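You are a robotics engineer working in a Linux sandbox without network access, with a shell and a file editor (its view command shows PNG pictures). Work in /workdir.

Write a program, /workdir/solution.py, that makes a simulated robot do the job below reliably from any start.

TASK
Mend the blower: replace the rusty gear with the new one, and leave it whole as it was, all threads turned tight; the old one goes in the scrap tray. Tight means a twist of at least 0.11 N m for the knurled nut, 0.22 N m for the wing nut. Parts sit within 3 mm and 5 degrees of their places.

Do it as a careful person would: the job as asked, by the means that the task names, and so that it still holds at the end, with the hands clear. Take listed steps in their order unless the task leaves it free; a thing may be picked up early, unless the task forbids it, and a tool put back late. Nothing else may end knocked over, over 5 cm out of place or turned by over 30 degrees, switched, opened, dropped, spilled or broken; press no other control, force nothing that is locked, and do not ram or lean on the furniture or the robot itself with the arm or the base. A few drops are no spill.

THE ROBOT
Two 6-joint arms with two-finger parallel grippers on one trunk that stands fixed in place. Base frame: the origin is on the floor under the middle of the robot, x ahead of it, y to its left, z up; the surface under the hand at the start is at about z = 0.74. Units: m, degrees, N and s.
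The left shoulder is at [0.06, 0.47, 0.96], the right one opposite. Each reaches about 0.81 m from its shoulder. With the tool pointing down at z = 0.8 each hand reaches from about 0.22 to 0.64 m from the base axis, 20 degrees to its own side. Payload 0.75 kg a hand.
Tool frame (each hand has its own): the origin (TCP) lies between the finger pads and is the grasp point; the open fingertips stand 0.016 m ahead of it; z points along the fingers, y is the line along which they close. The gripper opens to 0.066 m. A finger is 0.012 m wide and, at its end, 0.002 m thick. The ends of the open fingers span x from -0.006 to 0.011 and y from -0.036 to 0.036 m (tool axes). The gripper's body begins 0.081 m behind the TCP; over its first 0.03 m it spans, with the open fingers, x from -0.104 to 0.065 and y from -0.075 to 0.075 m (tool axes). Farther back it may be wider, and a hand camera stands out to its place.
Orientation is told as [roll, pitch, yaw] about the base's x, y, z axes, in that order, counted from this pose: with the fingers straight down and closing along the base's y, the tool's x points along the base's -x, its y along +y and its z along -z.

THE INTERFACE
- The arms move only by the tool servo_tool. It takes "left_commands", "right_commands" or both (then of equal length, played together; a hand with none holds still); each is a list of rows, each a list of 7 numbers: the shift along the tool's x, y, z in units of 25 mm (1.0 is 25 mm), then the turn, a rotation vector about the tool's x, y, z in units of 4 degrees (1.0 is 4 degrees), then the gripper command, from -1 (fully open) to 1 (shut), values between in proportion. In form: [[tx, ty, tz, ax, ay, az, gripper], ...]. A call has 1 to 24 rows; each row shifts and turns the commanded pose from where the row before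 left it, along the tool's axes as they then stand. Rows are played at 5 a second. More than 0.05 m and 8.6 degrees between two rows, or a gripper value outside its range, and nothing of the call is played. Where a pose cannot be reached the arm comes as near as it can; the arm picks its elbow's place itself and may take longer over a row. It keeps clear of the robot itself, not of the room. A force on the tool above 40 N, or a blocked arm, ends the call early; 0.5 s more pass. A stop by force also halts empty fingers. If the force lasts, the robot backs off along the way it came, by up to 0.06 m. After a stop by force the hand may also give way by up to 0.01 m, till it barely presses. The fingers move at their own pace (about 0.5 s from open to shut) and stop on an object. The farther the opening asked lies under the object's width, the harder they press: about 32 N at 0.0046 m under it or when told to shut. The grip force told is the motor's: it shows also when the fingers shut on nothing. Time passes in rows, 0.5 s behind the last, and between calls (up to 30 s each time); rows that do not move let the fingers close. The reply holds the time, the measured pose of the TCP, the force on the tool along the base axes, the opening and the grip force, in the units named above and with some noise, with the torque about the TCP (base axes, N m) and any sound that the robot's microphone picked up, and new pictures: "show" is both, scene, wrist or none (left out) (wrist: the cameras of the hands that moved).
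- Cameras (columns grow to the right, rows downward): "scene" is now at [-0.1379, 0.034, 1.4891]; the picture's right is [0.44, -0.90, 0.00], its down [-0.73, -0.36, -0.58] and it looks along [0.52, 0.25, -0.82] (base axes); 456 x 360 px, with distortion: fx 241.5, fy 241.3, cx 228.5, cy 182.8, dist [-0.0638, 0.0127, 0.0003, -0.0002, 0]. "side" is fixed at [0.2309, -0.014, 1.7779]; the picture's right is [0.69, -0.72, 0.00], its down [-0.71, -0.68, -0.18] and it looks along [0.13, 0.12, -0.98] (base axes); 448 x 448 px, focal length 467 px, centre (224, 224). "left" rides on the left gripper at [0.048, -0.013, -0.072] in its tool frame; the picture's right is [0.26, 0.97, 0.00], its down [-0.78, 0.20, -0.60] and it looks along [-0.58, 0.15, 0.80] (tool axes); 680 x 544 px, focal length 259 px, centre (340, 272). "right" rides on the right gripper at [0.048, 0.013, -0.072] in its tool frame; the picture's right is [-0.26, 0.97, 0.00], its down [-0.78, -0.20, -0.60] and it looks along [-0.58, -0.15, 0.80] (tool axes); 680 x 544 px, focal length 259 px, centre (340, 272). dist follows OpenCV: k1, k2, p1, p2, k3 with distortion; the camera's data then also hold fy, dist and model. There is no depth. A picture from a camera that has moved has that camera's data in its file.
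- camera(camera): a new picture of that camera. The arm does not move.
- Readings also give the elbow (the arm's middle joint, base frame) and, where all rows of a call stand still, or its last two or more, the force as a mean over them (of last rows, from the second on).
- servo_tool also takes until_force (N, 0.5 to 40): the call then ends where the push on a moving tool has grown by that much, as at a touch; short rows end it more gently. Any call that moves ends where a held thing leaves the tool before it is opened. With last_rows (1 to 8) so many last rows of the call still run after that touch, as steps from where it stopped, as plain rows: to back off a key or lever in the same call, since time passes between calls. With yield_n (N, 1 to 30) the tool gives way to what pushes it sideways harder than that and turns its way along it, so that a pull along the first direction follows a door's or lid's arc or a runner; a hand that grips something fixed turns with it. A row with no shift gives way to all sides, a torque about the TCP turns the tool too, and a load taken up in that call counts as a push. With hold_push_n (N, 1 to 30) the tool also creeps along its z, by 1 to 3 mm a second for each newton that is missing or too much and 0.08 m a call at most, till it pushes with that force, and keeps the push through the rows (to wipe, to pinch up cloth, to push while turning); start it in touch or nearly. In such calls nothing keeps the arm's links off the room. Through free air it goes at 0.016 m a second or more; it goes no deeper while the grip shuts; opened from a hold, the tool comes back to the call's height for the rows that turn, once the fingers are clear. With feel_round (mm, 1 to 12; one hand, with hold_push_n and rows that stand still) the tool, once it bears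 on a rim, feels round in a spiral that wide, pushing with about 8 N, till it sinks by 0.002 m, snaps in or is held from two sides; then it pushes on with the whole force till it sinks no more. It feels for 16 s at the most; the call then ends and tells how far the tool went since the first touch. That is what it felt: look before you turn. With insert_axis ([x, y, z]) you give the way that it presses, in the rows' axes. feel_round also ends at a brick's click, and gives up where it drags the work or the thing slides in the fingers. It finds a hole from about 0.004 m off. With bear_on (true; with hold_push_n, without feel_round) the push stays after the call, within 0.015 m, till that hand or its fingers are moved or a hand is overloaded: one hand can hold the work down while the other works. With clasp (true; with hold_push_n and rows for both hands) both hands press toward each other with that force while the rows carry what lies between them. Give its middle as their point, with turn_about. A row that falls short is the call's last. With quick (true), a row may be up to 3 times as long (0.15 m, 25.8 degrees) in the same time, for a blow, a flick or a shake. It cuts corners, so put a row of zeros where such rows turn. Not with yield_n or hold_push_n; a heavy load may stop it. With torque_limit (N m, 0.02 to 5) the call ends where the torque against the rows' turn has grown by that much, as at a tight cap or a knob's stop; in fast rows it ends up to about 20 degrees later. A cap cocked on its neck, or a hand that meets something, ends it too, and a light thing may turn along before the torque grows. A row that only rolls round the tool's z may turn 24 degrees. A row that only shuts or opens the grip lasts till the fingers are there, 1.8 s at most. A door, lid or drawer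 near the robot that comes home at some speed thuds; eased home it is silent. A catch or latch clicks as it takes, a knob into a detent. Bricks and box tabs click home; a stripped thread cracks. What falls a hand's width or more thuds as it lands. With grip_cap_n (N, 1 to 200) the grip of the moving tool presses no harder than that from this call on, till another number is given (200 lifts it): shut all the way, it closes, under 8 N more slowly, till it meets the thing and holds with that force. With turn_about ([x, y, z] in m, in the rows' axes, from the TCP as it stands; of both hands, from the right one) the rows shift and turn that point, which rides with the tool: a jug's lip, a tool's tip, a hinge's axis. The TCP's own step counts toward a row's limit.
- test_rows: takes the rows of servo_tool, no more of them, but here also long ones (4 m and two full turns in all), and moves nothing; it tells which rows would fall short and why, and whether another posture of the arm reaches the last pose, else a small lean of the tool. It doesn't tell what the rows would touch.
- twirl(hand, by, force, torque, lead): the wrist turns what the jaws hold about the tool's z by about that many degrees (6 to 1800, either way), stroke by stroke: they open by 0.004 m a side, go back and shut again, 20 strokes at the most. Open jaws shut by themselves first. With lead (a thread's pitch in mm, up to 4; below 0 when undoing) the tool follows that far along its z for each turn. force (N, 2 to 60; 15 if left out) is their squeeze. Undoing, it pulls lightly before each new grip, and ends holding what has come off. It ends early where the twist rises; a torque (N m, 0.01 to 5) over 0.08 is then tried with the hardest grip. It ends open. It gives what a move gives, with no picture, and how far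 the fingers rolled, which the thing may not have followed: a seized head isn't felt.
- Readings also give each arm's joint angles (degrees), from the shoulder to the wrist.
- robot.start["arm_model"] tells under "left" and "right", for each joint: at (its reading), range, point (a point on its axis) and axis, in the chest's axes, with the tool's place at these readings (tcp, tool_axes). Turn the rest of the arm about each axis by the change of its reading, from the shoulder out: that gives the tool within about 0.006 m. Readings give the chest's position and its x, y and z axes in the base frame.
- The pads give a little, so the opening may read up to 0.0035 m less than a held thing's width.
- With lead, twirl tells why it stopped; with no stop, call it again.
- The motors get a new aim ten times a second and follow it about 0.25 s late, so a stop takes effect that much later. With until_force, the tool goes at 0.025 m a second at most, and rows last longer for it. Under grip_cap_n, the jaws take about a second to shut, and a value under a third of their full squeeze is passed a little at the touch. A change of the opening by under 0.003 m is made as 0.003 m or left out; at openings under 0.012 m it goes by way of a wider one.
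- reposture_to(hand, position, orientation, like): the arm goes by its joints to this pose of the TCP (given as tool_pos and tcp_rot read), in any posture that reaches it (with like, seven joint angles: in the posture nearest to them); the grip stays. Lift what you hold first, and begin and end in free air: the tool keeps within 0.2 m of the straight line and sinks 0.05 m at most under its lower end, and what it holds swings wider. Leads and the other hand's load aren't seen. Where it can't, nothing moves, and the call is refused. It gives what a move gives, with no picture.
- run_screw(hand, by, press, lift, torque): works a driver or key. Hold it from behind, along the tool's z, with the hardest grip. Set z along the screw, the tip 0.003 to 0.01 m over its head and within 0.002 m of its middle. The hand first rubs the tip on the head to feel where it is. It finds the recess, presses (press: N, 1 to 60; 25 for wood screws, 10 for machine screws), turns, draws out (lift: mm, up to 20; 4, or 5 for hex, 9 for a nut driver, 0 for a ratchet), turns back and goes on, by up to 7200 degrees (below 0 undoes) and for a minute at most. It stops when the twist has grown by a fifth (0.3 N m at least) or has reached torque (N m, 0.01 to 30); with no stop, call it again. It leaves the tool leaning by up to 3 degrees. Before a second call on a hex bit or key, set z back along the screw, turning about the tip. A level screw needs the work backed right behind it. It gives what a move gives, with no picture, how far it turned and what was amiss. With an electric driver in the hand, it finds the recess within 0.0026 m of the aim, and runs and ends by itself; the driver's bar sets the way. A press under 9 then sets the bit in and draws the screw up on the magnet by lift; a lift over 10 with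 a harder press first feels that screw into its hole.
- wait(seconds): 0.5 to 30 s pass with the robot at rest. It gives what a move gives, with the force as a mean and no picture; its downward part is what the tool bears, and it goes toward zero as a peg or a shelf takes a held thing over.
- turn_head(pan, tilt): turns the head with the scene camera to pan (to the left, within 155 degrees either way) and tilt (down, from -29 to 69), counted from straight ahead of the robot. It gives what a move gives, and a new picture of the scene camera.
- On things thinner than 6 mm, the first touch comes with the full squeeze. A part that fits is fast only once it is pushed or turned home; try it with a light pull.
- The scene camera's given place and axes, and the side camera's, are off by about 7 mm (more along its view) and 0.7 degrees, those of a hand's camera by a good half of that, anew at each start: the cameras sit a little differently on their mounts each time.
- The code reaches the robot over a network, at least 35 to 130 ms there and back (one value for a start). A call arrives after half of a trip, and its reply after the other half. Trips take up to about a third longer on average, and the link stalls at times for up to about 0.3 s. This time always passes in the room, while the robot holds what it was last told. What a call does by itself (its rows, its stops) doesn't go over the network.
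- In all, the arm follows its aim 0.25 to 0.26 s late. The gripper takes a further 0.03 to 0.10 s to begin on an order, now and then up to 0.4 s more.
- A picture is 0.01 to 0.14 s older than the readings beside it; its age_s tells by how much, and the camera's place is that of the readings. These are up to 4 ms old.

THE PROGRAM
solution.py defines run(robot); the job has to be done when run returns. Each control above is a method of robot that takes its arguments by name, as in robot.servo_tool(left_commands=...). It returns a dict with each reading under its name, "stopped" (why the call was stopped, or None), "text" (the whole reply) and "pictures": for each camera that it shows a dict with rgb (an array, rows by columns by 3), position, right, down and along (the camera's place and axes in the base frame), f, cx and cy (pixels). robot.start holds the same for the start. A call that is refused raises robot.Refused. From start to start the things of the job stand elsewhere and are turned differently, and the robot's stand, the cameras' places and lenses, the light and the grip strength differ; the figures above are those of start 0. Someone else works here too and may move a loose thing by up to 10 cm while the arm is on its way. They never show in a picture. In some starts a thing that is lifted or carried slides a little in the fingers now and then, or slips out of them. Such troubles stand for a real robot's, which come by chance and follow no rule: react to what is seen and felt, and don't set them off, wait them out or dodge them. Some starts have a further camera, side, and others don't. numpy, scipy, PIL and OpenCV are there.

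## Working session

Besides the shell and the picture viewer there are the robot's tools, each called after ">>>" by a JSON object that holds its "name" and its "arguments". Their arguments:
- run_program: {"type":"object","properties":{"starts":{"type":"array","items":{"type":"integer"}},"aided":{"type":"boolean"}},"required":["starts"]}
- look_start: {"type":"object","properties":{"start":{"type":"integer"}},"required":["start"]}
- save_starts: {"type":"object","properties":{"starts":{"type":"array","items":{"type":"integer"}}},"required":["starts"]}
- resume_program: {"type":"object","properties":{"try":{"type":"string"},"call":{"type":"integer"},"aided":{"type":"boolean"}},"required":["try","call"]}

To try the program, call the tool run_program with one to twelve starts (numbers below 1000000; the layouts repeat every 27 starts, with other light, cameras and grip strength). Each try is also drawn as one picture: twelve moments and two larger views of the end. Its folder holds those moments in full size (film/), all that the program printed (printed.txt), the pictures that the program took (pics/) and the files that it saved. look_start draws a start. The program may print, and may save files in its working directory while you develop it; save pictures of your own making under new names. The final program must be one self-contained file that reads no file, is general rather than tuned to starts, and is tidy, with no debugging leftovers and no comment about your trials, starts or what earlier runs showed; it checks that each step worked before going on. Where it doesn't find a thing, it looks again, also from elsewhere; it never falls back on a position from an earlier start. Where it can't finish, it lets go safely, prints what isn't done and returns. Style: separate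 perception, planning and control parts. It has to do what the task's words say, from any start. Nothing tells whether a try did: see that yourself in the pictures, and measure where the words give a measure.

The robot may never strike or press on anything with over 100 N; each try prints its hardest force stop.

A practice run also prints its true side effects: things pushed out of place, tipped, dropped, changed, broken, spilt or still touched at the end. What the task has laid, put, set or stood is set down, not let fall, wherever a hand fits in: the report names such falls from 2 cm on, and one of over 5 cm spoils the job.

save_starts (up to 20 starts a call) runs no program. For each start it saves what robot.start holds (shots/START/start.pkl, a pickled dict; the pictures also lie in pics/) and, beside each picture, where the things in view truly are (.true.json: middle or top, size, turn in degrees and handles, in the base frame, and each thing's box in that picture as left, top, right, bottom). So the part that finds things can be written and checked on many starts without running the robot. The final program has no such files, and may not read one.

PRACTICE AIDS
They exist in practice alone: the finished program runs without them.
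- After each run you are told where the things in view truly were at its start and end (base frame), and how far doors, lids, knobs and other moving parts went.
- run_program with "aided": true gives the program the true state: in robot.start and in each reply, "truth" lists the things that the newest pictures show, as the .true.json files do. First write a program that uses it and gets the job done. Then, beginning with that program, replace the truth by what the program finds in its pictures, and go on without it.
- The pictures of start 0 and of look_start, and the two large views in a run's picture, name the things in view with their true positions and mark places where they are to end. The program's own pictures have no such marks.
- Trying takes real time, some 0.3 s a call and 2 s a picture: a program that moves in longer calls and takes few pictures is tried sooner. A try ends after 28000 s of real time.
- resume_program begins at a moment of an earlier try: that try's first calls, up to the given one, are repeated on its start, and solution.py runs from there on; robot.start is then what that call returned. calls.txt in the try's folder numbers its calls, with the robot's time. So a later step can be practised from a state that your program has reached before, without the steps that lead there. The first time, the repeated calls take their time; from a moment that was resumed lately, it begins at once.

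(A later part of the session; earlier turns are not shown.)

```bash
cd /workdir; cat src/20_percept.py src/30_kin.py
```

```text
# ======================================================================================
# Perception
# ======================================================================================

def tones_of(colours):
    """The two hue figures and the log brightness of colours."""
    logs = np.log(np.asarray(colours, np.float32) + 6.0)
    brightness = np.log(np.mean(colours, axis=-1) + 1.0)
    return np.stack([logs[..., 0] - logs[..., 1], logs[..., 2] - logs[..., 1], brightness], axis=-1)


def table_tones(rgb):
    """How the table top looks in this picture; all other colours are judged against it."""
    tones = tones_of(cv2.blur(rgb, (5, 5))[::5, ::5]).reshape(-1, 3)
    tones, middle = tones[tones[:, 2] > math.log(35)], np.r_[TABLE_HUE, math.log(100)]
    for radius in (0.14, 0.11, 0.08, 0.06, 0.05):
        near = np.linalg.norm(tones[:, :2] - middle[:2], axis=1) < radius
        if near.sum() > 60:
            middle = np.median(tones[near], axis=0)
    return middle


class Picture:
    """A picture with its lens; points are given in the camera's frame (right, down, along)."""

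    def __init__(self, data):
        self.rgb = np.asarray(data['rgb'])[..., :3].astype(np.float32)
        self.focal = np.array([data['f'], data.get('fy', data['f'])], float)
        self.centre = np.array([data['cx'], data['cy']], float) - 0.5
        self.radial = np.asarray(data.get('dist', np.zeros(5)), float)[:2]
        axes = Rotation.from_matrix(np.array([data['right'], data['down'], data['along']], float).T)
        self.told = pose(np.asarray(data['position'], float) * 1000, axes.as_matrix())
        self.table, self.maps, self.blanked = table_tones(self.rgb), {}, False

    def project(self, points):
        flat = points[..., :2] / np.maximum(points[..., 2:], 1e-3)
        if self.radial.any():
            square = np.minimum((flat ** 2).sum(axis=-1, keepdims=True), 2.5)
            flat = flat * (1 + self.radial[0] * square + self.radial[1] * square ** 2)
        return flat * self.focal + self.centre

    def rays(self, pixels):
        seen = flat = (np.asarray(pixels, float) - self.centre) / self.focal
        for _ in range(6 if self.radial.any() else 0):
            square = (flat ** 2).sum(axis=-1, keepdims=True)
            flat = seen / (1 + self.radial[0] * square + self.radial[1] * square ** 2)
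        return unit(np.concatenate([flat, np.ones_like(flat[..., :1])], axis=-1))

    def inside(self, pixels, margin=0):
        height, width = self.rgb.shape[:2]
        return ((pixels >= margin) & (pixels <= np.array([width, height]) - 1 - margin)).all(axis=-1)

    def sample(self, pixels, image=None):
        """Values of the image at a two-dimensional array of pixels."""
        pixels = pixels.astype(np.float32)
        return cv2.remap(self.rgb if image is None else image, pixels[..., 0], pixels[..., 1],
                         cv2.INTER_LINEAR, borderMode=cv2.BORDER_REPLICATE)

    def likeness(self, colours, material):
        """From 0 to 1: how well colours suit a material."""
        look, tones = LOOKS[material], tones_of(colours) - self.table
        stray = ((tones[..., :2] - look[..., :2]) ** 2).sum(axis=-1) / look[..., 2] ** 2
        excess = tones[..., 2] - np.clip(tones[..., 2], np.log(look[..., 3]), np.log(look[..., 4]))
        return np.exp(-0.5 * (stray + (excess / 0.2) ** 2))

    def blank(self, bodies):
        """Leaves out of later matches what these bodies cover."""
        height, width = self.rgb.shape[:2]
        grid = np.stack(np.meshgrid(np.arange(2, width, 5), np.arange(2, height, 5)), axis=-1)
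        covered = np.isfinite(cast(bodies, np.zeros(3), self.rays(grid.reshape(-1, 2)))[0])
        covered = cv2.dilate(covered.reshape(grid.shape[:2]).astype(np.uint8), np.ones((3, 3)))
        self.blanked, self.maps = cv2.resize(covered, (width, height), interpolation=cv2.INTER_NEAREST) > 0, {}

    def shows(self, material, points, beyond=0.15):
        """The likeness to a material at the places where points appear; beyond, where they do not."""
        if material not in self.maps:
            likeness = self.likeness(cv2.GaussianBlur(self.rgb, (0, 0), 0.8), material)
            self.maps[material] = np.where(self.blanked, beyond, likeness)
        pixels = self.project(points)
        inside = self.inside(pixels) & (points[..., 2] > 5)
        column, row = np.moveaxis((pixels * inside[..., None]).round().astype(int), -1, 0)
        return np.where(inside, self.maps[material][row, column], beyond)


EDGE_VARIANCE = 6.0
Edges = namedtuple('Edges', 'index points pixels normals weights sides')
Fit = namedtuple('Fit', 'pose information support length')


def visible_edges(picture, shape, frame, others):
    """The edges of a shape that should show clearly, with the materials to both sides of each."""
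    eye = np.zeros(3)
    points, steps = shape.edges(inverse(frame)[:3, 3])
    ahead = apply(frame, points)
    pixels = picture.project(ahead)
    along = picture.project(apply(frame, points + steps / 2)) - picture.project(apply(frame, points - steps / 2))
    length = np.linalg.norm(along, axis=1)
    index = np.flatnonzero((ahead[:, 2] > 10) & picture.inside(pixels, 4) & (length > 0.15))
    bodies = [(shape, frame)] + list(others)
    distance = cast(bodies, eye, unit(ahead[index]))[0]
    index = index[distance > np.linalg.norm(ahead[index], axis=1) - 0.6]
    normals = unit(along[index])[:, ::-1] * (1, -1)
    across = pixels[index, None] + normals[:, None] * np.array([-3.0, -1.0, 1.0, 3.0])[:, None]
    _, material, facing = cast(bodies, eye, picture.rays(across.reshape(-1, 2)))
    material, facing = material.reshape(-1, 4), facing.reshape(-1, 4, 3)
    change = np.where(material[:, 1:] != material[:, :-1], 1.0,
                      0.4 * ((facing[:, 1:] * facing[:, :-1]).sum(axis=2) < 0.8))
    weights = change[:, 1] * (1 - 0.7 * change[:, 0]) * (1 - 0.7 * change[:, 2]) * np.minimum(length[index], 4)
    weights[(material == MATERIAL['unknown']).any(axis=1)] = 0
    keep = weights > 0
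    index = index[keep]
    return Edges(index, points[index], pixels[index], normals[keep], weights[keep], material[keep, 1:3])


def find_edges(picture, edges, pixels, span):
    """Searches across each edge for the colour step that suits it; gives its offset and a confidence."""
    reach = int(2 * span) + 6
    offsets = np.arange(-reach, reach + 1) * 0.5
    line = pixels[:, None] + edges.normals[:, None] * offsets[:, None]
    aside = (edges.normals[:, ::-1] * (0.8, -0.8))[:, None]
    profile = (picture.sample(line - aside) + picture.sample(line) + picture.sample(line + aside)) / 3
    slope = cv2.filter2D(profile, -1, np.array([[-0.5, -1, -0.9, 0, 0.9, 1, 0.5]], np.float32) / 4.4)
    strength = np.linalg.norm(slope, axis=2)
    middle, before, after = strength[:, 5:-5], strength[:, 4:-6], strength[:, 6:-4]
    low, high = profile[:, 1:-9], profile[:, 9:-1]
    suits = (picture.likeness(low, edges.sides[:, :1]) + 0.1) * (picture.likeness(high, edges.sides[:, 1:]) + 0.1)
    contrast = middle / (4 + 0.06 * (low + high).mean(axis=2))
    score = ((middle >= before) & (middle > after)) * suits * contrast ** 2 / (0.3 + contrast ** 2)
    best = (score * np.sqrt(contrast) * np.exp(-0.7 * (offsets[5:-5] / span) ** 2)).argmax(axis=1)
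    pick = np.arange(len(best)), best
    bend = np.minimum(before[pick] + after[pick] - 2 * middle[pick], -1e-6)
    fine = np.clip(0.5 * (before[pick] - after[pick]) / bend, -0.5, 0.5)
    return offsets[5:-5][best] + 0.5 * fine, np.minimum(score[pick], 1.0)


def edge_slopes(picture, edges, frame):
    """How far each edge moves across itself in the picture for each component of a nudge."""
    ahead = apply(frame, edges.points)
    flat = edges.normals * picture.focal
    shift = np.c_[flat, -(flat * ahead[:, :2]).sum(axis=1) / ahead[:, 2]] / ahead[:, 2:]
    return np.c_[shift, np.radians(np.cross(ahead - frame[:3, 3], shift))]


def fit_shape(picture, shape, frame, prior, others=(), riders=(), spans=(6, 4, 2.5, 2), centre=None):
    """Moves a shape (its pose in the camera's frame) until its edges lie on those of the picture.

    prior is the 6 x 6 information on a nudge away from centre. others hide it, as do riders, which move with it.
    """
    centre = frame if centre is None else centre
    information, support, length, edges, seen_at = np.zeros((6, 6)), 0.0, 0.0, None, None
    for span in spans:
        if edges is None or np.abs(picture.project(apply(frame, edges.points)) - edges.pixels).max() > 1.5:
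            edges = visible_edges(picture, shape, frame, list(others) + [(s, frame @ f) for s, f in riders])
        if len(edges.index) < 8:
            return Fit(frame, np.zeros((6, 6)), 0.0, 0.0)
        seen_at = picture.project(apply(frame, edges.points))
        offsets, confidence = find_edges(picture, edges, seen_at, span)
        for scale in np.array([0.6, 0.4, 0.3, 0.22, 0.22]) * span:
            miss = offsets - ((picture.project(apply(frame, edges.points)) - seen_at) * edges.normals).sum(axis=1)
            weights = edges.weights * confidence / (1 + (miss / scale) ** 2) ** 2 / EDGE_VARIANCE
            slopes = edge_slopes(picture, edges, frame)
            information = slopes.T @ (slopes * weights[:, None])
            pull = slopes.T @ (weights * miss) - prior @ difference(frame, centre)
            frame = nudged(frame, np.linalg.solve(information + prior * (1 + scale ** 2), pull))
        length = float((edges.weights * (confidence > 0.15) * (np.abs(miss) < 0.9)).sum())
        support = length / edges.weights.sum()
    return Fit(frame, information, support, length)


def spread(shift, angle, axes=np.eye(3)):
    """The information of independent errors along and about the given axes."""
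    sigma = np.r_[np.broadcast_to(shift, 3), np.broadcast_to(angle, 3)]
    both = np.kron(np.eye(2), axes[:3, :3])
    return both @ np.diag(sigma ** -2.0) @ both.T


def stencil(picture, bodies, others, cells=40):
    """Points on the bodies and just round them, each with a material and a weight for or against it."""
    corners = np.vstack([apply(frame, shape.corners) for shape, frame in bodies])
    pixels = picture.project(corners[corners[:, 2] > 5]) if (corners[:, 2] > 5).any() else np.zeros((1, 2))
    low, high = np.clip(pixels.min(axis=0), -400, 1000), np.clip(pixels.max(axis=0), -400, 1000)
    step = max(math.sqrt(np.prod(high - low)) / cells, 0.7)
    grid = np.stack(np.meshgrid(*[np.arange(a - 3 * step, b + 3 * step, step) for a, b in zip(low, high)]), axis=-1)
    rays = picture.rays(grid.reshape(-1, 2))
    distance, material, _ = cast(bodies, np.zeros(3), rays)
    own = np.isfinite(distance)
    if not own.any():
        return np.zeros((0, 3)), np.zeros(0, int), np.zeros(0)
    gap, nearest = distance_transform_edt(~own.reshape(grid.shape[:2]), return_indices=True)
    nearest = np.ravel_multi_index(nearest, grid.shape[:2]).ravel()
    distance, material = distance[nearest], material[nearest]
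    cover, covering, _ = cast(others, np.zeros(3), rays)
    keep = (gap.ravel() < 3.1) & (cover > distance) & (LOOKS[material, 2] < 1) & (own | (covering != material))
    weights = np.zeros(len(rays))
    for kind in np.unique(material[keep & own]):
        group = keep & own & (material == kind)
        weights[group] = group.sum() ** -0.5
    weights /= max(weights.sum(), 1e-9)
    weights[keep & ~own] = -0.8 / max((keep & ~own).sum(), 1)
    return rays[keep] * distance[keep, None], material[keep], weights[keep]


def best_match(picture, bodies, others, frames, shifts, cells=40):
    """Tries the bodies (placed in each frame) at all shifts; gives the best score, up to 1, and its frame."""
    def scores(points, material, weights, offsets):
        return sum(picture.shows(kind, points[material == kind] + offsets[:, None]) @ weights[material == kind]
                   for kind in np.unique(material))

    best = (-1.0, frames[0])
    for frame in frames:
        sample = stencil(picture, [(shape, frame @ place) for shape, place in bodies], others, cells)
        if len(sample[0]) < 20:
            continue
        tried = shifts
        if len(shifts) > 300:
            some = np.arange(0, len(sample[0]), 7)
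            tried = shifts[np.argsort(-scores(*(column[some] for column in sample), shifts))[:150]]
        values = scores(*sample, tried)
        if values.max() > best[0]:
            best = (float(values.max()), pose(frame[:3, 3] + tried[values.argmax()], frame[:3, :3]))
    return best


def lattice(reach, step):
    """Points at regular steps within the given reach along each axis."""
    axes = [np.arange(-(extent // step), extent // step + 1) * step for extent in reach]
    return np.stack(np.meshgrid(*axes), axis=-1).reshape(-1, len(reach))


class Chain:
    """An arm's six joints as the robot's model tells them."""

    JOINTS = [0, 1, 3, 4, 5, 6]

    def __init__(self, start, side):
        model, chest = start['arm_model'][side], np.asarray(start['chest position'], float)
        self.zero = np.array(model['at'], float)[self.JOINTS]
        self.limits = np.array(model['range'], float)[self.JOINTS]
        self.points = (np.array(model['point'], float)[self.JOINTS] + chest) * 1000
        self.axes = unit(np.array(model['axis'], float)[self.JOINTS])
        self.crosses = np.array([np.cross(np.eye(3), axis) for axis in self.axes])
        self.tool = pose((np.asarray(model['tcp']) + chest) * 1000,
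                         Rotation.from_matrix(np.array(model['tool_axes']).T).as_matrix())
        self.shoulder, self.roll_sign = self.points[1], np.sign(self.axes[5] @ self.tool[:3, 2])
        self.wrist = apply(inverse(self.tool), self.points[4])
        self.span = norm(self.points[2] - self.shoulder) + norm(self.points[4] - self.points[2])

    def motion(self, joints, tip=np.eye(4)):
        """The pose of the tool (or of a tip that rides on it), and the nudge that a degree of each joint gives it."""
        frame, axes, points = np.eye(4), [], []
        for axis, point, cross, angle in zip(self.axes, self.points, self.crosses, np.radians(joints - self.zero)):
            axes.append(frame[:3, :3] @ axis)
            points.append(apply(frame, point))
            rotation = np.eye(3) + math.sin(angle) * cross + (1 - math.cos(angle)) * cross @ cross
            frame = frame @ pose(point - rotation @ point, rotation)
        frame = frame @ self.tool @ tip
        return frame, np.vstack([np.radians(np.cross(axes, frame[:3, 3] - points)).T, np.transpose(axes)])

    def forward(self, joints):
        return self.motion(joints)[0]

    def solve(self, target, seed):
        joints = np.array(seed, float)
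        for _ in range(40):
            frame, slopes = self.motion(joints)
            step = np.linalg.solve(slopes.T @ slopes + 1e-4 * np.eye(6), slopes.T @ difference(target, frame))
            joints += step * min(1.0, 15 / max(np.abs(step).max(), 1e-9))
            if np.abs(step).max() < 1e-3:
                break
        return joints

    def bearing(self, points):
        offset = np.asarray(points)[..., :2] - self.shoulder[:2]
        return np.degrees(np.arctan2(offset[..., 1], offset[..., 0]))

    def distance(self, points):
        return np.linalg.norm(np.asarray(points)[..., :2] - self.shoulder[:2], axis=-1)

    def swivel(self, tool):
        """About how far the wrist is rolled at this pose, counter-clockwise from above."""
        return wrap(heading_of(tool) - self.bearing(tool[:3, 3]))

    def reachable(self, tool, tip=np.eye(4)):
        """The pose, leaned about its tip as little as keeps the elbow a little bent."""
        axis = unit(np.cross(tool[:3, 3] - self.shoulder, UP))
        for angle in np.arange(0, 50, 0.2):
            leaning = nudged(tool @ tip, np.r_[0, 0, 0, axis * angle]) @ inverse(tip)
            if norm(apply(leaning, self.wrist) - self.shoulder) <= self.span - 16:
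                break
        return leaning


class Calibration:
    """Learns from sightings of the housing where an arm's tool and camera truly are (a Kalman filter)."""

    OFFSET, SAG, LOCAL, MOUNT, HOUSING = slice(0, 6), slice(6, 8), slice(8, 14), slice(14, 20), slice(20, 26)
    LOCAL_SPREAD = np.array([0.1, 0.12, 0.15, 0.25, 0.25, 0.25])

    def __init__(self, chain, mount, housing):
        self.chain, self.told_mount, self.first_housing = chain, mount, housing
        self.state, self.last_joints = np.zeros(26), None
        self.covariance = np.diag(np.r_[1.5, 1.5, 1.5, 4, 3, 3, 0.7, 0.7, self.LOCAL_SPREAD,
                                        4, 4, 4, 0.4, 0.4, 0.4, 30, 30, 1, 0.02, 0.02, 8] ** 2)

    @property
    def mount(self):
        return nudged(self.told_mount, self.state[self.MOUNT])

    @property
    def housing(self):
        return nudged(self.first_housing, self.state[self.HOUSING])

    def offsets(self, joints, state=None):
        state = self.state if state is None else state
        upper, fore = math.sin(math.radians(joints[1] + 11)), math.cos(math.radians(joints[1] + joints[2] - 90))
        offsets = state[self.OFFSET] + state[self.LOCAL]
        offsets[1:3] += state[self.SAG] * (0.6 * upper + 0.5 * fore - 0.7, fore - 1.0)
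        return offsets

    def tool(self, joints, state=None):
        return self.chain.forward(joints + self.offsets(joints, state))

    def joints_for(self, tool, seed):
        true_joints = self.chain.solve(tool, seed + self.offsets(seed))
        return true_joints - self.offsets(true_joints - self.offsets(seed))

    def housing_in_camera(self, joints, state):
        camera = self.tool(joints, state) @ nudged(self.told_mount, state[self.MOUNT])
        return inverse(camera) @ nudged(self.first_housing, state[self.HOUSING])

    def slopes(self, predict, state):
        here = predict(state)
        return here, np.array([difference(predict(state + step), here) for step in np.eye(26) * 0.01]).T * 100

    def moved_to(self, joints):
        """Forgets the errors that belong to the posture just left."""
        if self.last_joints is not None:
            kept = np.ones(26)
            kept[self.LOCAL] = math.exp(-norm((joints - self.last_joints) / (25, 25, 40, 30, 30, 120)) - 0.03)
            self.state *= kept
            self.covariance *= np.outer(kept, kept)
            self.covariance[self.LOCAL, self.LOCAL] += np.diag(self.LOCAL_SPREAD ** 2 * (1 - kept[self.LOCAL] ** 2))
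        self.last_joints = joints

    def doubted(self, doubt):
        """The covariance if the housing may have slid by so many millimetres."""
        return self.covariance + np.diag(np.r_[np.zeros(20), doubt, doubt, 0, 0, 0, doubt / 2] ** 2)

    def expect_housing(self, joints, doubt):
        """Where the housing should appear from these joint readings, and the covariance of that."""
        expected, slopes = self.slopes(lambda state: self.housing_in_camera(joints, state), self.state)
        return expected, slopes @ self.doubted(doubt) @ slopes.T

    def update(self, predict, fit):
        state, prior = self.state, np.linalg.inv(self.covariance)
        for _ in range(3):
            expected, slopes = self.slopes(predict, state)
            information = prior + slopes.T @ fit.information @ slopes
            pull = slopes.T @ fit.information @ difference(fit.pose, expected) - prior @ (state - self.state)
            state = state + np.linalg.solve(information, pull)
        self.state, self.covariance = state, np.linalg.inv(information)

    def saw_housing(self, joints, fit, doubt):
        self.covariance = self.doubted(doubt)
        self.update(lambda state: self.housing_in_camera(joints, state), fit)

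    def saw_fingers(self, fit):
        self.update(lambda state: inverse(nudged(self.told_mount, state[self.MOUNT])), fit)
```

```bash
cd /workdir; cat src/35_world.py src/40_plan.py
```

```text
# Where the tool's origin goes in a part's frame, the opening that holds it, and the opening to come with.
Grip = namedtuple('Grip', 'x z width gap')


class Part:
    """A thing of the job. Its place is in the tool's frame while held, in the housing's while mounted,
    and else in the base frame; None until it has been seen. Its gates are the heights at which it meets a
    pin on its way down to its seat, and it looks the same after a turn by its period (0: by any angle).
    A nut has the twist (N m) that counts as tight, and the angle by which it has been unwound."""

    def __init__(self, name, shape, grip=None, seat=None, gates=(), period=0, teeth=0, tight=0.0):
        self.name, self.shape, self.grip, self.seat, self.gates = name, shape, grip, seat, gates
        self.period, self.teeth, self.tight, self.unwound = period, teeth, tight, 0.0
        self.place, self.mounted, self.holder = seat, seat is not None, None
        self.radius = np.linalg.norm(shape.corners[:, :2], axis=1).max()

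    def frame(self, calibration):
        """Its pose in the base frame."""
        if self.holder:
            return self.holder.tool @ self.place
        return calibration.housing @ self.place if self.mounted else self.place


def job_parts():
    gear_grip, gear_seat = Grip(0, 36.5, 15, 30), upright(GEAR_X, 0, 52)
    parts = {
        'knurl': Part('knurled nut', knurled_nut_shape(), Grip(0, 19, 28.7, 42), upright(POST_X, 0, 131), [POST_TOP],
                      tight=0.11),
        'crank': Part('crank', crank_shape(), Grip(34, 17.3, 15.4, 32), upright(POST_X, 0, HUB_TOP, -90),
                      [POST_TOP, SQUARE_TOP], 360),
        'bridge': Part('gear bridge', bridge_shape(), Grip(0, 17.3, 37.4, 54), upright(BRIDGE_X, 0, 86),
                       [POST_TOP, SQUARE_TOP, HUB_TOP, STUD_TOP, PIN_TOP], 360),
        'wheel': Part('crank wheel', wheel_shape(), Grip(0, 62, 23.4, 40), upright(POST_X, 0, 62), [POST_TOP], 90, 40),
        'rusty': Part('rusty gear', gear_shape('rust'), gear_grip, gear_seat, [PIN_TOP], teeth=36),
        'new': Part('new gear', gear_shape('brass'), gear_grip, gear_seat, [PIN_TOP], teeth=36),
        'tray': Part('scrap tray', tray_shape(), period=180),
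    }
    for key, x in zip(('inner', 'outer'), STUD_XS):
        parts[key] = Part(f'{key} wing nut', wing_nut_shape(), Grip(0, 19.5, 16.7, 30), upright(x, 0, 94), [STUD_TOP], 180,
                          tight=0.22)
    parts['new'].place, parts['new'].mounted = None, False
    return parts


class View:
    """A hand camera's picture, with the poses (in the camera's frame) at which things should appear."""

    def __init__(self, arm, picture, parts):
        self.arm, self.picture, self.parts = arm, picture, parts
        self.joints, self.opening, self.calibration = arm.joints, arm.opening, arm.calibration

    @property
    def tool(self):
        return inverse(self.calibration.mount)

    @property
    def base(self):
        return self.tool @ inverse(self.calibration.tool(self.joints))

    @property
    def housing(self):
        return self.base @ self.calibration.housing

    def carrier(self, part):
        return self.tool if part.holder else self.housing if part.mounted else self.base

    def carried(self):
        fingers = [(FINGER_SCREENS[side], self.tool @ pose((0, side * self.opening / 2, 0))) for side in (-1, 1)]
        return fingers + [(part.shape, self.tool @ part.place) for part in self.parts if part.holder is self.arm]

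    def around(self, but=None):
        """Everything that is known, but for one part."""
        resting = [(part.shape, self.carrier(part) @ part.place) for part in self.parts
                   if not part.holder and part.place is not None]
        return [(shape, frame) for shape, frame in [(HOUSING, self.housing)] + resting + self.carried()
                if but is None or shape is not but.shape]

    def sight_fingers(self):
        """Learns how the camera sits on the gripper."""
        told = inverse(self.calibration.told_mount)
        _, guess = best_match(self.picture, [(finger_outline(self.opening, 0.35), np.eye(4))], [], [told],
                              lattice((12, 12, 14), 1), 70)
        fit = fit_shape(self.picture, finger_outline(self.opening), guess, spread(4, 0.3),
                        [(BACKDROP, np.eye(4))], centre=told)
        if fit.support > 0.85:
            self.calibration.saw_fingers(fit)
        return fit.support > 0.85

    def fit_housing(self, doubt):
        expected, covariance = self.calibration.expect_housing(self.joints, doubt)
        riders = [(part.shape, part.place) for part in self.parts if part.mounted]
        guess, error = expected, math.sqrt(np.trace(covariance[:3, :3]))
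        if error > 8:
            swing, reach = (48, (130, 130, 0)) if doubt > 30 else (16, (60, 60, 24))
            _, guess = best_match(self.picture, [(HOUSING, np.eye(4))] + riders, self.carried(),
                                  [expected @ upright(0, 0, 0, yaw) for yaw in range(-swing, swing + 1, 4)],
                                  lattice(reach, 3) @ expected[:3, :3].T)
        spans = (8, 6, 4, 3, 2.5, 2) if error > 2 else (4, 2.5, 2)
        return fit_shape(self.picture, HOUSING, guess, np.linalg.inv(4 * covariance), self.carried(), riders,
                         spans, expected)

    def sight_housing(self):
        """Learns from the housing's edges where it and the camera are, allowing that it may have been moved."""
        self.calibration.moved_to(self.joints)
        best, best_doubt = None, None
        for doubt in (0.1, 3, 15, 50):
            fit = self.fit_housing(doubt)
            if best is None or fit.support > best.support + 0.06:
                best, best_doubt = fit, doubt
            if best.support > 0.76:
                break
        if best.support > 0.62:
            self.calibration.saw_housing(self.joints, best, best_doubt)
        return best.support > 0.62

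    def fit_part(self, part, guess, prior):
        others = self.around(part)
        phases = np.arange(-1, 2) * 120 / part.teeth if part.teeth else [0]
        return max((fit_shape(self.picture, part.shape, guess @ upright(0, 0, 0, phase), prior, others, spans=(5, 3, 2, 2))
                    for phase in phases), key=lambda fit: fit.length)

    def match(self, part, frames, shifts):
        return best_match(self.picture, [(part.shape, np.eye(4))], self.around(part), frames, shifts)

    def sight(self, part, shift, angle, reach=(0, 0, 0), turns=((0, 0, 0),)):
        """Finds a part near its place. It is tried within reach and at the turns, all in its own axes, and
        then fitted, with shift and angle as the errors to expect."""
        guesses = [self.carrier(part) @ part.place]
        if any(reach) or len(turns) > 1:
            pivot = pose((part.grip.x, 0, part.grip.z - 10)) if part.grip else np.eye(4)
            frames = [guesses[0] @ pivot @ pose(rotation=turn(vector)) @ inverse(pivot) for vector in turns]
            matched = self.match(part, frames, lattice(reach, max(1.0, max(reach) / 16)) @ guesses[0][:3, :3].T)[1]
            guesses += [matched @ pose(slide) for slide in lattice((reach[0] * (part.period == 360), 0, 0), 4)]
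        fit = max((self.fit_part(part, guess, spread(shift, angle, guess)) for guess in guesses),
                  key=lambda fit: fit.length * fit.support)
        colour = self.match(part, [fit.pose], np.zeros((1, 3)))[0]
        found = fit.length > 25 and min(fit.support, colour) > 0.25 and fit.support + colour > 0.85
        if found:
            part.place = inverse(self.carrier(part)) @ fit.pose
        return found

    def sight_held(self, part):
        """Learns how a part sits in the fingers, also after it has slid or swung."""
        swings = [part.place[1, :3] * angle for angle in range(-40, 41, 5)]
        return self.sight(part, 1.5, 2.5) or self.sight(part, 1.5, 2.5, (8, 8, 8), swings)

    def sight_loose(self, part, reach=14):
        turns = [(0, 0, angle) for angle in (range(-12, 13, 3) if part.period > 90 else [0])]
        found = self.sight(part, (2, 2, 2.5), (0.6, 0.6, 4), (reach, reach, 4), turns)
        if found:
            part.place = upright(*part.place[:3, 3], yaw_of(part.place))
        return found

    def search(self, part, centre, reach):
        """Looks all over the table round a place; the part takes the best match's place if that is good."""
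        self.picture.blank(self.around(part))
        base, step = self.base, np.clip(part.radius / 11, 2, 5)
        yaws = np.arange(0, part.period, 12) if part.period > 90 else [0]
        score, frame = best_match(self.picture, [(part.shape, np.eye(4))], [],
                                  [base @ upright(*centre[:2], TABLE_TOP, yaw) for yaw in yaws],
                                  lattice((reach, reach, 0), step) @ base[:3, :3].T)
        self.picture.blank([])
        if score > 0.4:
            part.place = inverse(base) @ frame
        return score > 0.4


def spot(picture, bodies, period, step, known=()):
    """A rough pose on the table of these bodies, from the head camera, apart from known ones; None if not seen."""
    camera = inverse(picture.told)
    picture.blank([(shape, camera @ frame) for shape, frame in known])
    frames = [camera @ upright(420, 0, TABLE_TOP, yaw) for yaw in range(0, period or 1, 12)]
    score, frame = best_match(picture, bodies, [], frames, lattice((250, 650, 0), step) @ camera[:3, :3].T)
    return picture.told @ frame if score > 0.3 else None


class TableMap:
    """Where the table has been seen to be bare, and where the standing leaflet covers it."""

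    STEP, CORNER = 10.0, np.array([150.0, -800.0])

    def __init__(self):
        self.bare, self.leaflet = np.zeros((2, 70, 161), bool)
        self.points = at_height(np.argwhere(~self.bare) * self.STEP + self.CORNER, TABLE_TOP)

    def update(self, view):
        ahead = apply(view.base, self.points)
        pixels = view.picture.project(ahead)
        seen = (ahead[:, 2] > 20) & view.picture.inside(pixels, 3) & (pixels[:, 1] < 0.75 * len(view.picture.rgb))
        seen[seen] = np.isinf(cast(view.around(), np.zeros(3), unit(ahead[seen]))[0])
        seen = cv2.erode(seen.reshape(self.bare.shape).astype(np.uint8), np.ones((3, 3))) > 0
        for cells, material, least in ((self.bare, 'table', 0.25), (self.leaflet, 'paper', 0.6)):
            likeness = view.picture.shows(MATERIAL[material], ahead).reshape(cells.shape).astype(np.float32)
            cells[seen] = cv2.medianBlur(likeness, 3)[seen] > least

    def leaflet_points(self):
        return np.vstack([self.points[self.leaflet.ravel()] + UP * height for height in (80, 160)])

    def cells(self, points):
        index = ((points[..., :2] - self.CORNER) / self.STEP).round().astype(int)
        return tuple(np.moveaxis(np.clip(index, 0, np.array(self.bare.shape) - 1), -1, 0))

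    def room(self, obstacles):
        """For each cell, the distance to the nearest obstacle point or unknown ground."""
        free = np.pad(self.bare[1:-1, 1:-1], 1)
        free[self.cells(obstacles)] = False
        return distance_transform_edt(free) * self.STEP


# ======================================================================================
# Planning
# ======================================================================================

SWIVEL_LIMIT = 170.0
UPRIGHT_REACH, FAR_REACH = 595.0, 650.0
SEARCH_OFFSETS = np.vstack([(0, 0), ring(0.7, 4), ring(1.2, 6, start=30)])


def choose_arm(arms, housing, part):
    """The arm that does a part: the one nearest to the blower, unless the part's seat is too far for it."""
    main = min(arms, key=lambda arm: arm.chain.distance(housing[:3, 3]))
    if part.seat is None and part.place is None:
        return main
    point = part.place[:3, 3] if part.seat is None else apply(housing, part.seat[:3, 3])
    return min(arms, key=lambda arm: max(arm.chain.distance(point), UPRIGHT_REACH) - 10 * (arm is main))


def lies_in_tray(part, tray):
    return bool((np.abs(apply(inverse(tray.place), part.place[:3, 3])[:2]) < (45, 25)).all())


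def obstacle_points(calibration, parts, table, but=None):
    bodies = [(HOUSING, calibration.housing)] + [(part.shape, part.frame(calibration)) for part in parts
                                                 if part is not but and part.place is not None and not part.holder]
    return np.vstack([apply(frame, np.vstack([shape.points[::3], shape.corners[::3]])) for shape, frame in bodies]
                     + [table.leaflet_points()])


def clearance(tool, gap, obstacles):
    """The least distance between the gripper and the obstacle points, but for those on the tool's axis."""
    half = gap / 2
    boxes = np.array([[(-8, half, 0), (12, half + 9, 16)], [(-14, half, -17), (15, half + 16, 0)],
                      [(-21, half + 2, -35), (20, half + 24, -17)], [(-30, half + 5, -81), (24, half + 28, -35)],
                      [(24, 0, -110), (75, 40, -58)], [(-104, 0, -250), (65, 75, -81)]])
    points = apply(inverse(tool), obstacles)
    points = points[(points[:, 2] < 10) & (np.abs(np.linalg.norm(points[:, :2], axis=1) - 100) < 86)]
    points[:, 1] = np.abs(points[:, 1])
    outside = np.maximum(np.maximum(boxes[:, 0] - points[:, None], points[:, None] - boxes[:, 1]), 0)
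    return float(np.linalg.norm(outside, axis=2).min(initial=100))


def merit(arm, tool, gap, obstacles):
    """How well a pose suits an arm: room round the gripper, little rolling, and level jaws where it must lean."""
    swivel, leaning = arm.chain.swivel(tool), arm.chain.reachable(tool)
    slant = math.degrees(math.asin(abs(leaning[2, 1])))
    return min(clearance(leaning, gap, obstacles), 20) - 0.015 * abs(swivel - arm.swivel) - slant \
        - 100 * (abs(swivel) > SWIVEL_LIMIT - 6)


def grip_pose(part, frame, heading):
    """The tool's pose for gripping a part that lies at this pose; flat sides set the heading up to a half turn."""
    if part.period >= 180:
        heading += wrap(yaw_of(frame) - heading, 180)
    return tool_at(apply(frame, (part.grip.x, 0, part.grip.z)), heading)


def choose_grip(arm, part, obstacles):
    """The heading to grip a part with, such that it can also be put on its seat."""
    frame, seat = part.frame(arm.calibration), arm.calibration.housing @ part.seat

    def worth(angle):
        value = merit(arm, grip_pose(part, frame, yaw_of(frame) + angle), part.grip.gap, obstacles)
        if part.period == 360:
            at_seat = arm.chain.swivel(grip_pose(part, seat, yaw_of(seat) + angle))
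            value -= 100 * (abs(at_seat) > SWIVEL_LIMIT - 6) + 20 * bool(angle and part.grip.x)
        return value

    return yaw_of(frame) + max(range(0, 360, 180 if part.period >= 180 else 15), key=worth)


def choose_yaw(arm, part, frame, obstacles):
    """Of the poses that equal this one for the held part, the one that suits the arm best."""
    frames = [frame @ upright(0, 0, 0, yaw) for yaw in range(0, 360, part.period or 15)]
    return max(frames, key=lambda option: merit(arm, option @ inverse(part.place), part.grip.gap, obstacles))


def footprint(part):
    """A row of points along a part and the radius round them that covers it."""
    corners = part.shape.corners
    radius = np.abs(corners[:, 1]).max()
    low, high = corners[:, 0].min() + radius, corners[:, 0].max() - radius
    return np.linspace(low, high, 2 + int(max(high - low, 0) / 15)), radius


def spare_room(table, room, part, positions, yaws):
    """The gap that would be left round the part at each of these places on the table."""
    spine, radius = footprint(part)
    along = np.stack([np.cos(np.radians(yaws)), np.sin(np.radians(yaws))], axis=-1)
    return room[table.cells(positions[:, None, :2] + spine[:, None] * along[:, None])].min(axis=1) - radius


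def choose_parking(arm, taker, part, table, obstacles):
    """A pose on the bare table for the held part, from where the taker (an arm) can pick it up again."""
    room = table.room(obstacles)
    spots = table.points[room.ravel() > 20]
    seat = apply(arm.calibration.housing, part.seat[:3, 3])
    cost = np.linalg.norm(spots[:, :2] - seat[:2], axis=1) / 100
    for chain in (arm.chain, taker.chain):
        distance = chain.distance(spots)
        cost += np.maximum(np.abs(distance - 390) - 70, 0) / 80 + np.maximum(distance - 580, 0) / 8
    options = []
    for swivel in range(-120, 121, 30):
        yaws = arm.chain.bearing(spots) + swivel + yaw_of(part.frame(arm.calibration)) - heading_of(arm.tool)
        spare = spare_room(table, room, part, spots, yaws)
        slant = np.maximum(arm.chain.distance(spots) - 580, 0) * abs(math.sin(math.radians(swivel)))
        total = cost + np.maximum(45 - spare, 0) / 5 + abs(swivel - arm.swivel) / 200 + slant / 10
        options += zip(total[spare > 12], spots[spare > 12], yaws[spare > 12])
    for _, spot, yaw in sorted(options, key=lambda option: option[0])[:1500]:
        frame = upright(*spot, yaw)
        if clearance(arm.chain.reachable(frame @ inverse(part.place)), part.grip.gap, obstacles) > 15:
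            return frame
    return None


def lookouts(chain):
    """Poses from which a hand camera sees the arm's side of the table."""
    side = np.sign(chain.shoulder[1])
    return [tool_at((x, side * y, 1050), side * heading)
            for x, y, heading in ((300, 420, 0), (300, 200, -10), (400, 400, -80), (400, 300, 80), (450, 560, -60))]


def vantage(chain, point, height, swivel=0.0):
    """A pose at that height from which the hand camera sees a point, as near over it as the arm easily gets."""
    bearing, distance = chain.bearing(point), np.clip(chain.distance(point) - 20, 240, 560 - 0.3 * height)
    position = chain.shoulder[:2] + distance * np.array([math.cos(math.radians(bearing)), math.sin(math.radians(bearing))])
    return tool_at((*position, TABLE_TOP + height), bearing + swivel)


def shows_well(tool, point):
    """Whether a point lies in the hand camera's picture and not behind a finger."""
    x, y, z = apply(inverse(tool), point)
    return -0.45 * z < x < 0.45 * z and (abs(y) < 0.2 * z or x > 0.05 * z)
```

```bash
cd /workdir; cat src/50_control.py src/60_job.py
```

```text
# ======================================================================================
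# Control
# ======================================================================================

class Trouble(Exception):
    """A step did not work."""


class Arm:
    """One arm. Poses given to it are true poses of the tool; it makes up for offsets and joint friction."""

    def __init__(self, robot, side):
        self.robot, self.side, self.chain = robot, side, Chain(robot.start, side)
        self.calibration, self.load, self.gap, self.aim_known = None, None, FULL_OPENING, False
        self.senses, self.home = np.zeros(6), tool_at(self.chain.shoulder * (0, 1, 0) + (330, 0, 1070), 0)
        self.read(robot.start)
        self.aim = self.joints

    def read(self, reply):
        def reading(name):
            return np.asarray(reply[f'{self.side}_{name}'], float)

        rotation = Rotation.from_euler('xyz', reading('tcp_rot'), degrees=True).as_matrix() @ TOOL_DOWN
        self.told = pose(reading('tool_pos') * 1000, rotation)
        self.joints = self.chain.solve(self.told, reading('joint angles')[Chain.JOINTS])
        self.force, self.torque = reading('wrist_force'), reading('wrist_torque')
        self.opening, self.squeeze = 1000 * float(reading('opening')), float(reading('finger_force'))
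        self.reply = reply
        frame, slopes = self.chain.motion(self.joints)
        wrist = apply(frame, self.chain.wrist)
        self.moments = (np.degrees(slopes[:3]).T + np.cross(slopes[3:].T, wrist - frame[:3, 3]))[:3] @ self.force / 1000
        self.reach = norm((wrist - self.chain.shoulder)[:2]) / 1000

    @property
    def push(self):
        """The downward push of the tool in newtons, beyond the friction of a sinking shoulder."""
        return -(self.moments[1] + 0.6) / self.reach - 1.5

    @property
    def pull(self):
        """The upward pull, beyond the friction of a rising shoulder."""
        return (self.moments[1] - 1.1) / self.reach - 3.2

    @property
    def tool(self):
        return self.calibration.tool(self.joints)

    @property
    def tip(self):
        """The point that is steered, as a pose in the tool's frame: the foot of the load, if there is one."""
        return pose(self.load.place[:3, 3]) if self.load else np.eye(4)

    @property
    def swivel(self):
        return -self.chain.roll_sign * self.joints[5]

    @property
    def stop(self):
        """Why the last call was stopped; empty if it was not."""
        return self.reply['stopped'] or ''

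    def heading_for(self, point, swivel):
        """The heading of the tool over a point at which the wrist is rolled so far."""
        heading = self.chain.bearing(point)
        return heading + swivel + self.chain.roll_sign * self.joints_for(tool_at(point, heading))[5]

    def joints_for(self, tool):
        seed = self.joints.copy()
        seed[5] += self.chain.roll_sign * yaw_of(inverse(self.tool) @ tool)
        joints = self.calibration.joints_for(tool, seed)
        joints[5] = wrap(joints[5])
        return joints

    def leads(self, joints, senses):
        """How far the aim of each joint has to lead it for it to turn in these senses (-1 to 1)."""
        reach = norm((apply(self.chain.forward(joints), self.chain.wrist) - self.chain.shoulder)[:2]) / 1000
        forward = np.array([0.14, 0.35 - 1.3 * reach, 0.1, 0.1, 0.3, 0.15])
        backward = np.array([-0.15, -0.45 - 4.0 * reach, -0.75, -0.1, -0.2, -0.2])
        return (forward + backward) / 2 + senses * (forward - backward) / 2

    def reposture(self, told):
        """Goes through free air to a pose as the readings tell it, by a call that makes the commanded pose known."""
        angles = Rotation.from_matrix(told[:3, :3] @ TOOL_DOWN).as_euler('xyz', degrees=True)
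        like = np.insert(self.chain.solve(told, self.joints * (1, 1, 1, 1, 1, told is not self.home)), 2, 0)
        self.read(self.robot.reposture_to(hand=self.side, position=(told[:3, 3] / 1000).tolist(),
                                          orientation=angles.tolist(), like=like.tolist()))
        self.aim, self.aim_known = self.chain.solve(told, self.joints), not self.stop

    def play(self, aims, **options):
        """Plays one row for each aim (six joint angles). False if the robot stopped short."""
        for first in range(0, len(aims), 24):
            rows, last = [], self.chain.forward(self.aim)
            for aim in aims[first:first + 24]:
                following = self.chain.forward(aim)
                step, last = inverse(last) @ following, following
                rows.append([*(step[:3, 3] / 25), *(turn_vector(step) / 4), 1 - 2 * self.gap / FULL_OPENING])
            self.read(self.robot.servo_tool(**{f'{self.side}_commands': np.array(rows).tolist()}, **options))
            if self.stop or 'out of reach' in self.reply['text']:
                self.aim, self.aim_known = self.joints, False
                return False
            self.aim = aims[first:first + 24][-1]
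        return True

    def ramp(self, first, aim, shift=30.0, angle=7.5):
        """Aims that lead from the first to this one, with the tool on a straight line."""
        start, end = self.chain.forward(first), self.chain.forward(aim)
        change = aim - first
        swing = math.hypot(abs(change[5] - change[0]), norm(turn_vector(start.T[:3, :3] @ end[:3, :3])[:2]))
        count = max(1, math.ceil(max(norm(end[:3, 3] - start[:3, 3]) / shift, swing / angle)))
        aims = []
        for share in np.arange(1, count) / count:
            guess = first + share * change
            position = start[:3, 3] + share * (end[:3, 3] - start[:3, 3])
            aims.append(self.chain.solve(pose(position, self.chain.forward(guess)[:3, :3]), guess))
        return aims + [aim]

    def step(self, target):
        """One short move toward the target. Sideways errors are taken up by the stiff joints alone."""
        frame, slopes = self.chain.motion(self.joints, self.tip)
        error = difference(self.chain.forward(self.joints_for(target)) @ self.tip, frame)
        outward = unit(np.r_[(frame[:3, 3] - self.chain.shoulder)[:2], 0])
        error[:3] -= 0.3 * (error[:3] @ outward) * outward
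        wanted = np.zeros(6)
        wanted[2] = np.linalg.solve(slopes, error * (0, 0, 1, 0, 0, 0))[2] * np.clip((self.joints[2] - 40) / 15, 0, 1)
        wanted[[0, 1, 4]] = np.linalg.solve(slopes[:3, [0, 1, 4]], error[:3] - slopes[:3, 2] * wanted[2])
        wanted[5] = (error[5] - slopes[5] @ wanted) / slopes[5, 5]
        lead = self.aim - self.joints
        turning = np.abs(wanted) > (0.03, 0.12, 0.25, np.inf, np.inf, 0.3)
        senses = np.where(turning, np.sign(wanted), self.senses)
        edge = self.leads(self.joints, senses * (0.6, 0.75, 0.7, 0, 0, 1))
        jumps = turning & ((senses != self.senses) | (np.arange(6) == 0)) & (senses * (edge - lead) > 0)
        if jumps[1]:
            lead[4] = self.leads(self.joints, -0.7 * senses[1])[4]
        lead[jumps], self.senses = edge[jumps], senses
        wanted[5] *= turning[5]
        start = self.joints + lead
        return self.play((self.ramp(self.aim, start) if jumps[1] else []) + self.ramp(start, start + wanted, 8, 6))

    def miss(self, target):
        return difference(target @ self.tip, self.tool @ self.tip)

    def travel(self, target, shift=30.0):
        """Moves on a straight line, by so many millimetres a row; it ends within a few of the target."""
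        goal = self.joints_for(self.chain.reachable(target, self.tip))
        self.senses = np.where(np.abs(goal - self.joints) > 0.4, np.sign(goal - self.joints), 0)
        start = self.joints + self.leads(self.joints, self.senses)
        if not self.play(self.ramp(self.aim, start) + self.ramp(start, goal + self.leads(goal, self.senses), shift)):
            raise Trouble(f'the {self.side} arm was stopped on its way')

    def rise(self, height, shift=10.0):
        self.travel(raised(self.tool, height), shift)

    def settle(self, target, tolerance, slack=1.0):
        """Steps until the tool is within tolerance of the target sideways, and within slack in height."""
        for _ in range(8):
            miss = self.miss(target)
            if norm(miss[:2]) < tolerance and abs(miss[2]) < slack and abs(miss[5]) < 1.5 * tolerance:
                return True
            self.step(target if abs(miss[2]) > slack / 2 else raised(target, -miss[2]))
        return False

    def lower(self, target, beyond=0.0, force=5.0, stride=2.5):
        """Sinks to the target in ever shorter steps, and so far beyond it. False if something bears the tool before."""
        for _ in range(50):
            height = -self.miss(target)[2]
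            if height < 0.7 - beyond:
                return True
            if not self.step(raised(target, max(height - max(0.45 * height, stride), -beyond))):
                return False
            if self.push > force * (1 if height + self.miss(target)[2] < 0.5 else 2):
                return False
        return False

    def lift(self, height, force=5.0, stride=2.5):
        """Rises in short steps. False if something holds the tool back."""
        target = raised(self.tool, height)
        for _ in range(30):
            left = self.miss(target)[2]
            if left < 1.5:
                return True
            if not self.step(raised(target, min(0.0, stride - left))):
                return False
            if self.pull > force and left - self.miss(target)[2] < 0.5:
                return False
        return False

    def ease(self, push=None):
        """Takes the strain off the joints, or leaves only a downward push of so many newtons."""
        self.senses = np.zeros(6)
        lead = self.leads(self.joints, self.senses)
        if push is not None:
            lead[1:3] = self.leads(self.joints, np.array([0, 1, 0, 0, 0, 0]))[1:3] + push * self.reach * np.array([0.21, 0.05])
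        self.play(self.ramp(self.aim, self.joints + lead))

    def spin(self, swivel, rate=24.0, **options):
        """Rolls the wrist alone, by so many degrees a row. False if it was stopped."""
        change = np.r_[np.zeros(5), -self.chain.roll_sign * swivel - self.aim[5]]
        count = max(1, math.ceil(abs(change[5]) / rate + 1e-6))
        return self.play([self.aim + change * row / count for row in range(1, count + 1)], **options)

    def grip(self, gap):
        self.gap = float(np.clip(gap, 0, FULL_OPENING))
        self.play([self.aim] * 2)


# ======================================================================================
# The job
# ======================================================================================

class Job:
    """The steps in their order. Each one starts from whatever state an earlier attempt has left."""

    ATTEMPTS = 5

    def __init__(self, robot):
        self.robot, self.fitter = robot, NutFitter(robot)
        self.parts = parts = self.fitter.parts
        stack = [parts[key] for key in ('knurl', 'crank', 'inner', 'outer', 'bridge', 'wheel')]
        self.steps = [('find the blower', self.fitter.survey)]
        self.steps += [(f'take off the {part.name}', partial(self.strip, part)) for part in stack + [parts['rusty']]]
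        self.steps += [(f'put on the {part.name}', partial(self.build, part)) for part in [parts['new']] + stack[::-1]]
        self.steps += [('put the rusty gear in the scrap tray', self.scrap), ('clear the hands', self.fitter.go_home)]

    def arm_for(self, part):
        return choose_arm(self.fitter.arms, self.fitter.housing, part)

    def strip(self, part):
        fitter, tray = self.fitter, self.parts['tray']
        if not part.mounted:
            return
        fitter.use(self.arm_for(part))
        if part.tight:
            fitter.unscrew(part)
        else:
            fitter.take_off(part)
        fitter.park(self.arm_for(tray) if part is self.parts['rusty'] else None)

    def seated(self, part):
        """Whether a part was last seen well within the distance and the angle allowed from its seat."""
        miss = difference(part.place, part.seat)
        return part.mounted and norm(miss[:3]) < 2.6 and (part.period < 360 or abs(miss[5]) < 3)

    def build(self, part):
        fitter = self.fitter
        if part.mounted:
            fitter.use(self.arm_for(part))
        else:
            fitter.fetch(part, self.arm_for(part))
        if part.tight:
            if part.holder:
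                fitter.start_nut(part)
            return fitter.screw_down(part)
        if part.mounted and not self.seated(part):
            fitter.take_off(part)
        if part.holder:
            fitter.put_on(part, wrap(yaw_of(self.parts['wheel'].place), 90) if part is self.parts['crank'] else 0.0)
        if not self.seated(part):
            raise Trouble(f'the {part.name} is not on its seat')

    def scrap(self):
        fitter, gear, tray = self.fitter, self.parts['rusty'], self.parts['tray']
        fitter.locate(tray, self.arm_for(tray))
        if not lies_in_tray(gear, tray):
            fitter.fetch(gear, fitter.arm)
            if not fitter.find(tray):
                raise Trouble('the scrap tray is gone')
            fitter.set_down(choose_yaw(fitter.arm, gear, raised(tray.place, TRAY_FLOOR), fitter.obstacles()))
        if not (fitter.look_closely(tray, 14) and lies_in_tray(gear, tray) and fitter.look().sight_loose(gear)):
            raise Trouble('the rusty gear is not in the scrap tray')

    def attempt(self, step):
        """Tries a step until it works. False if it does not."""
        for attempt in range(self.ATTEMPTS):
            try:
                if attempt:
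                    self.fitter.recover()
                step()
                return True
            except (Trouble, self.robot.Refused) as trouble:
                print(f'Trouble: {trouble}.')
        return False

    def give_up(self):
        """Sets down what the hand holds and withdraws it."""
        self.fitter.fallen = None
        if self.fitter.arm:
            self.attempt(self.fitter.recover)
            self.attempt(self.fitter.go_home)

    def run(self):
        while self.steps and self.attempt(self.steps[0][1]):
            print(f'Done: {self.steps.pop(0)[0]}.')
        if self.steps:
            self.give_up()
            print('Not done: ' + '; '.join(name for name, _ in self.steps) + '.')


def run(robot):
    Job(robot).run()
```

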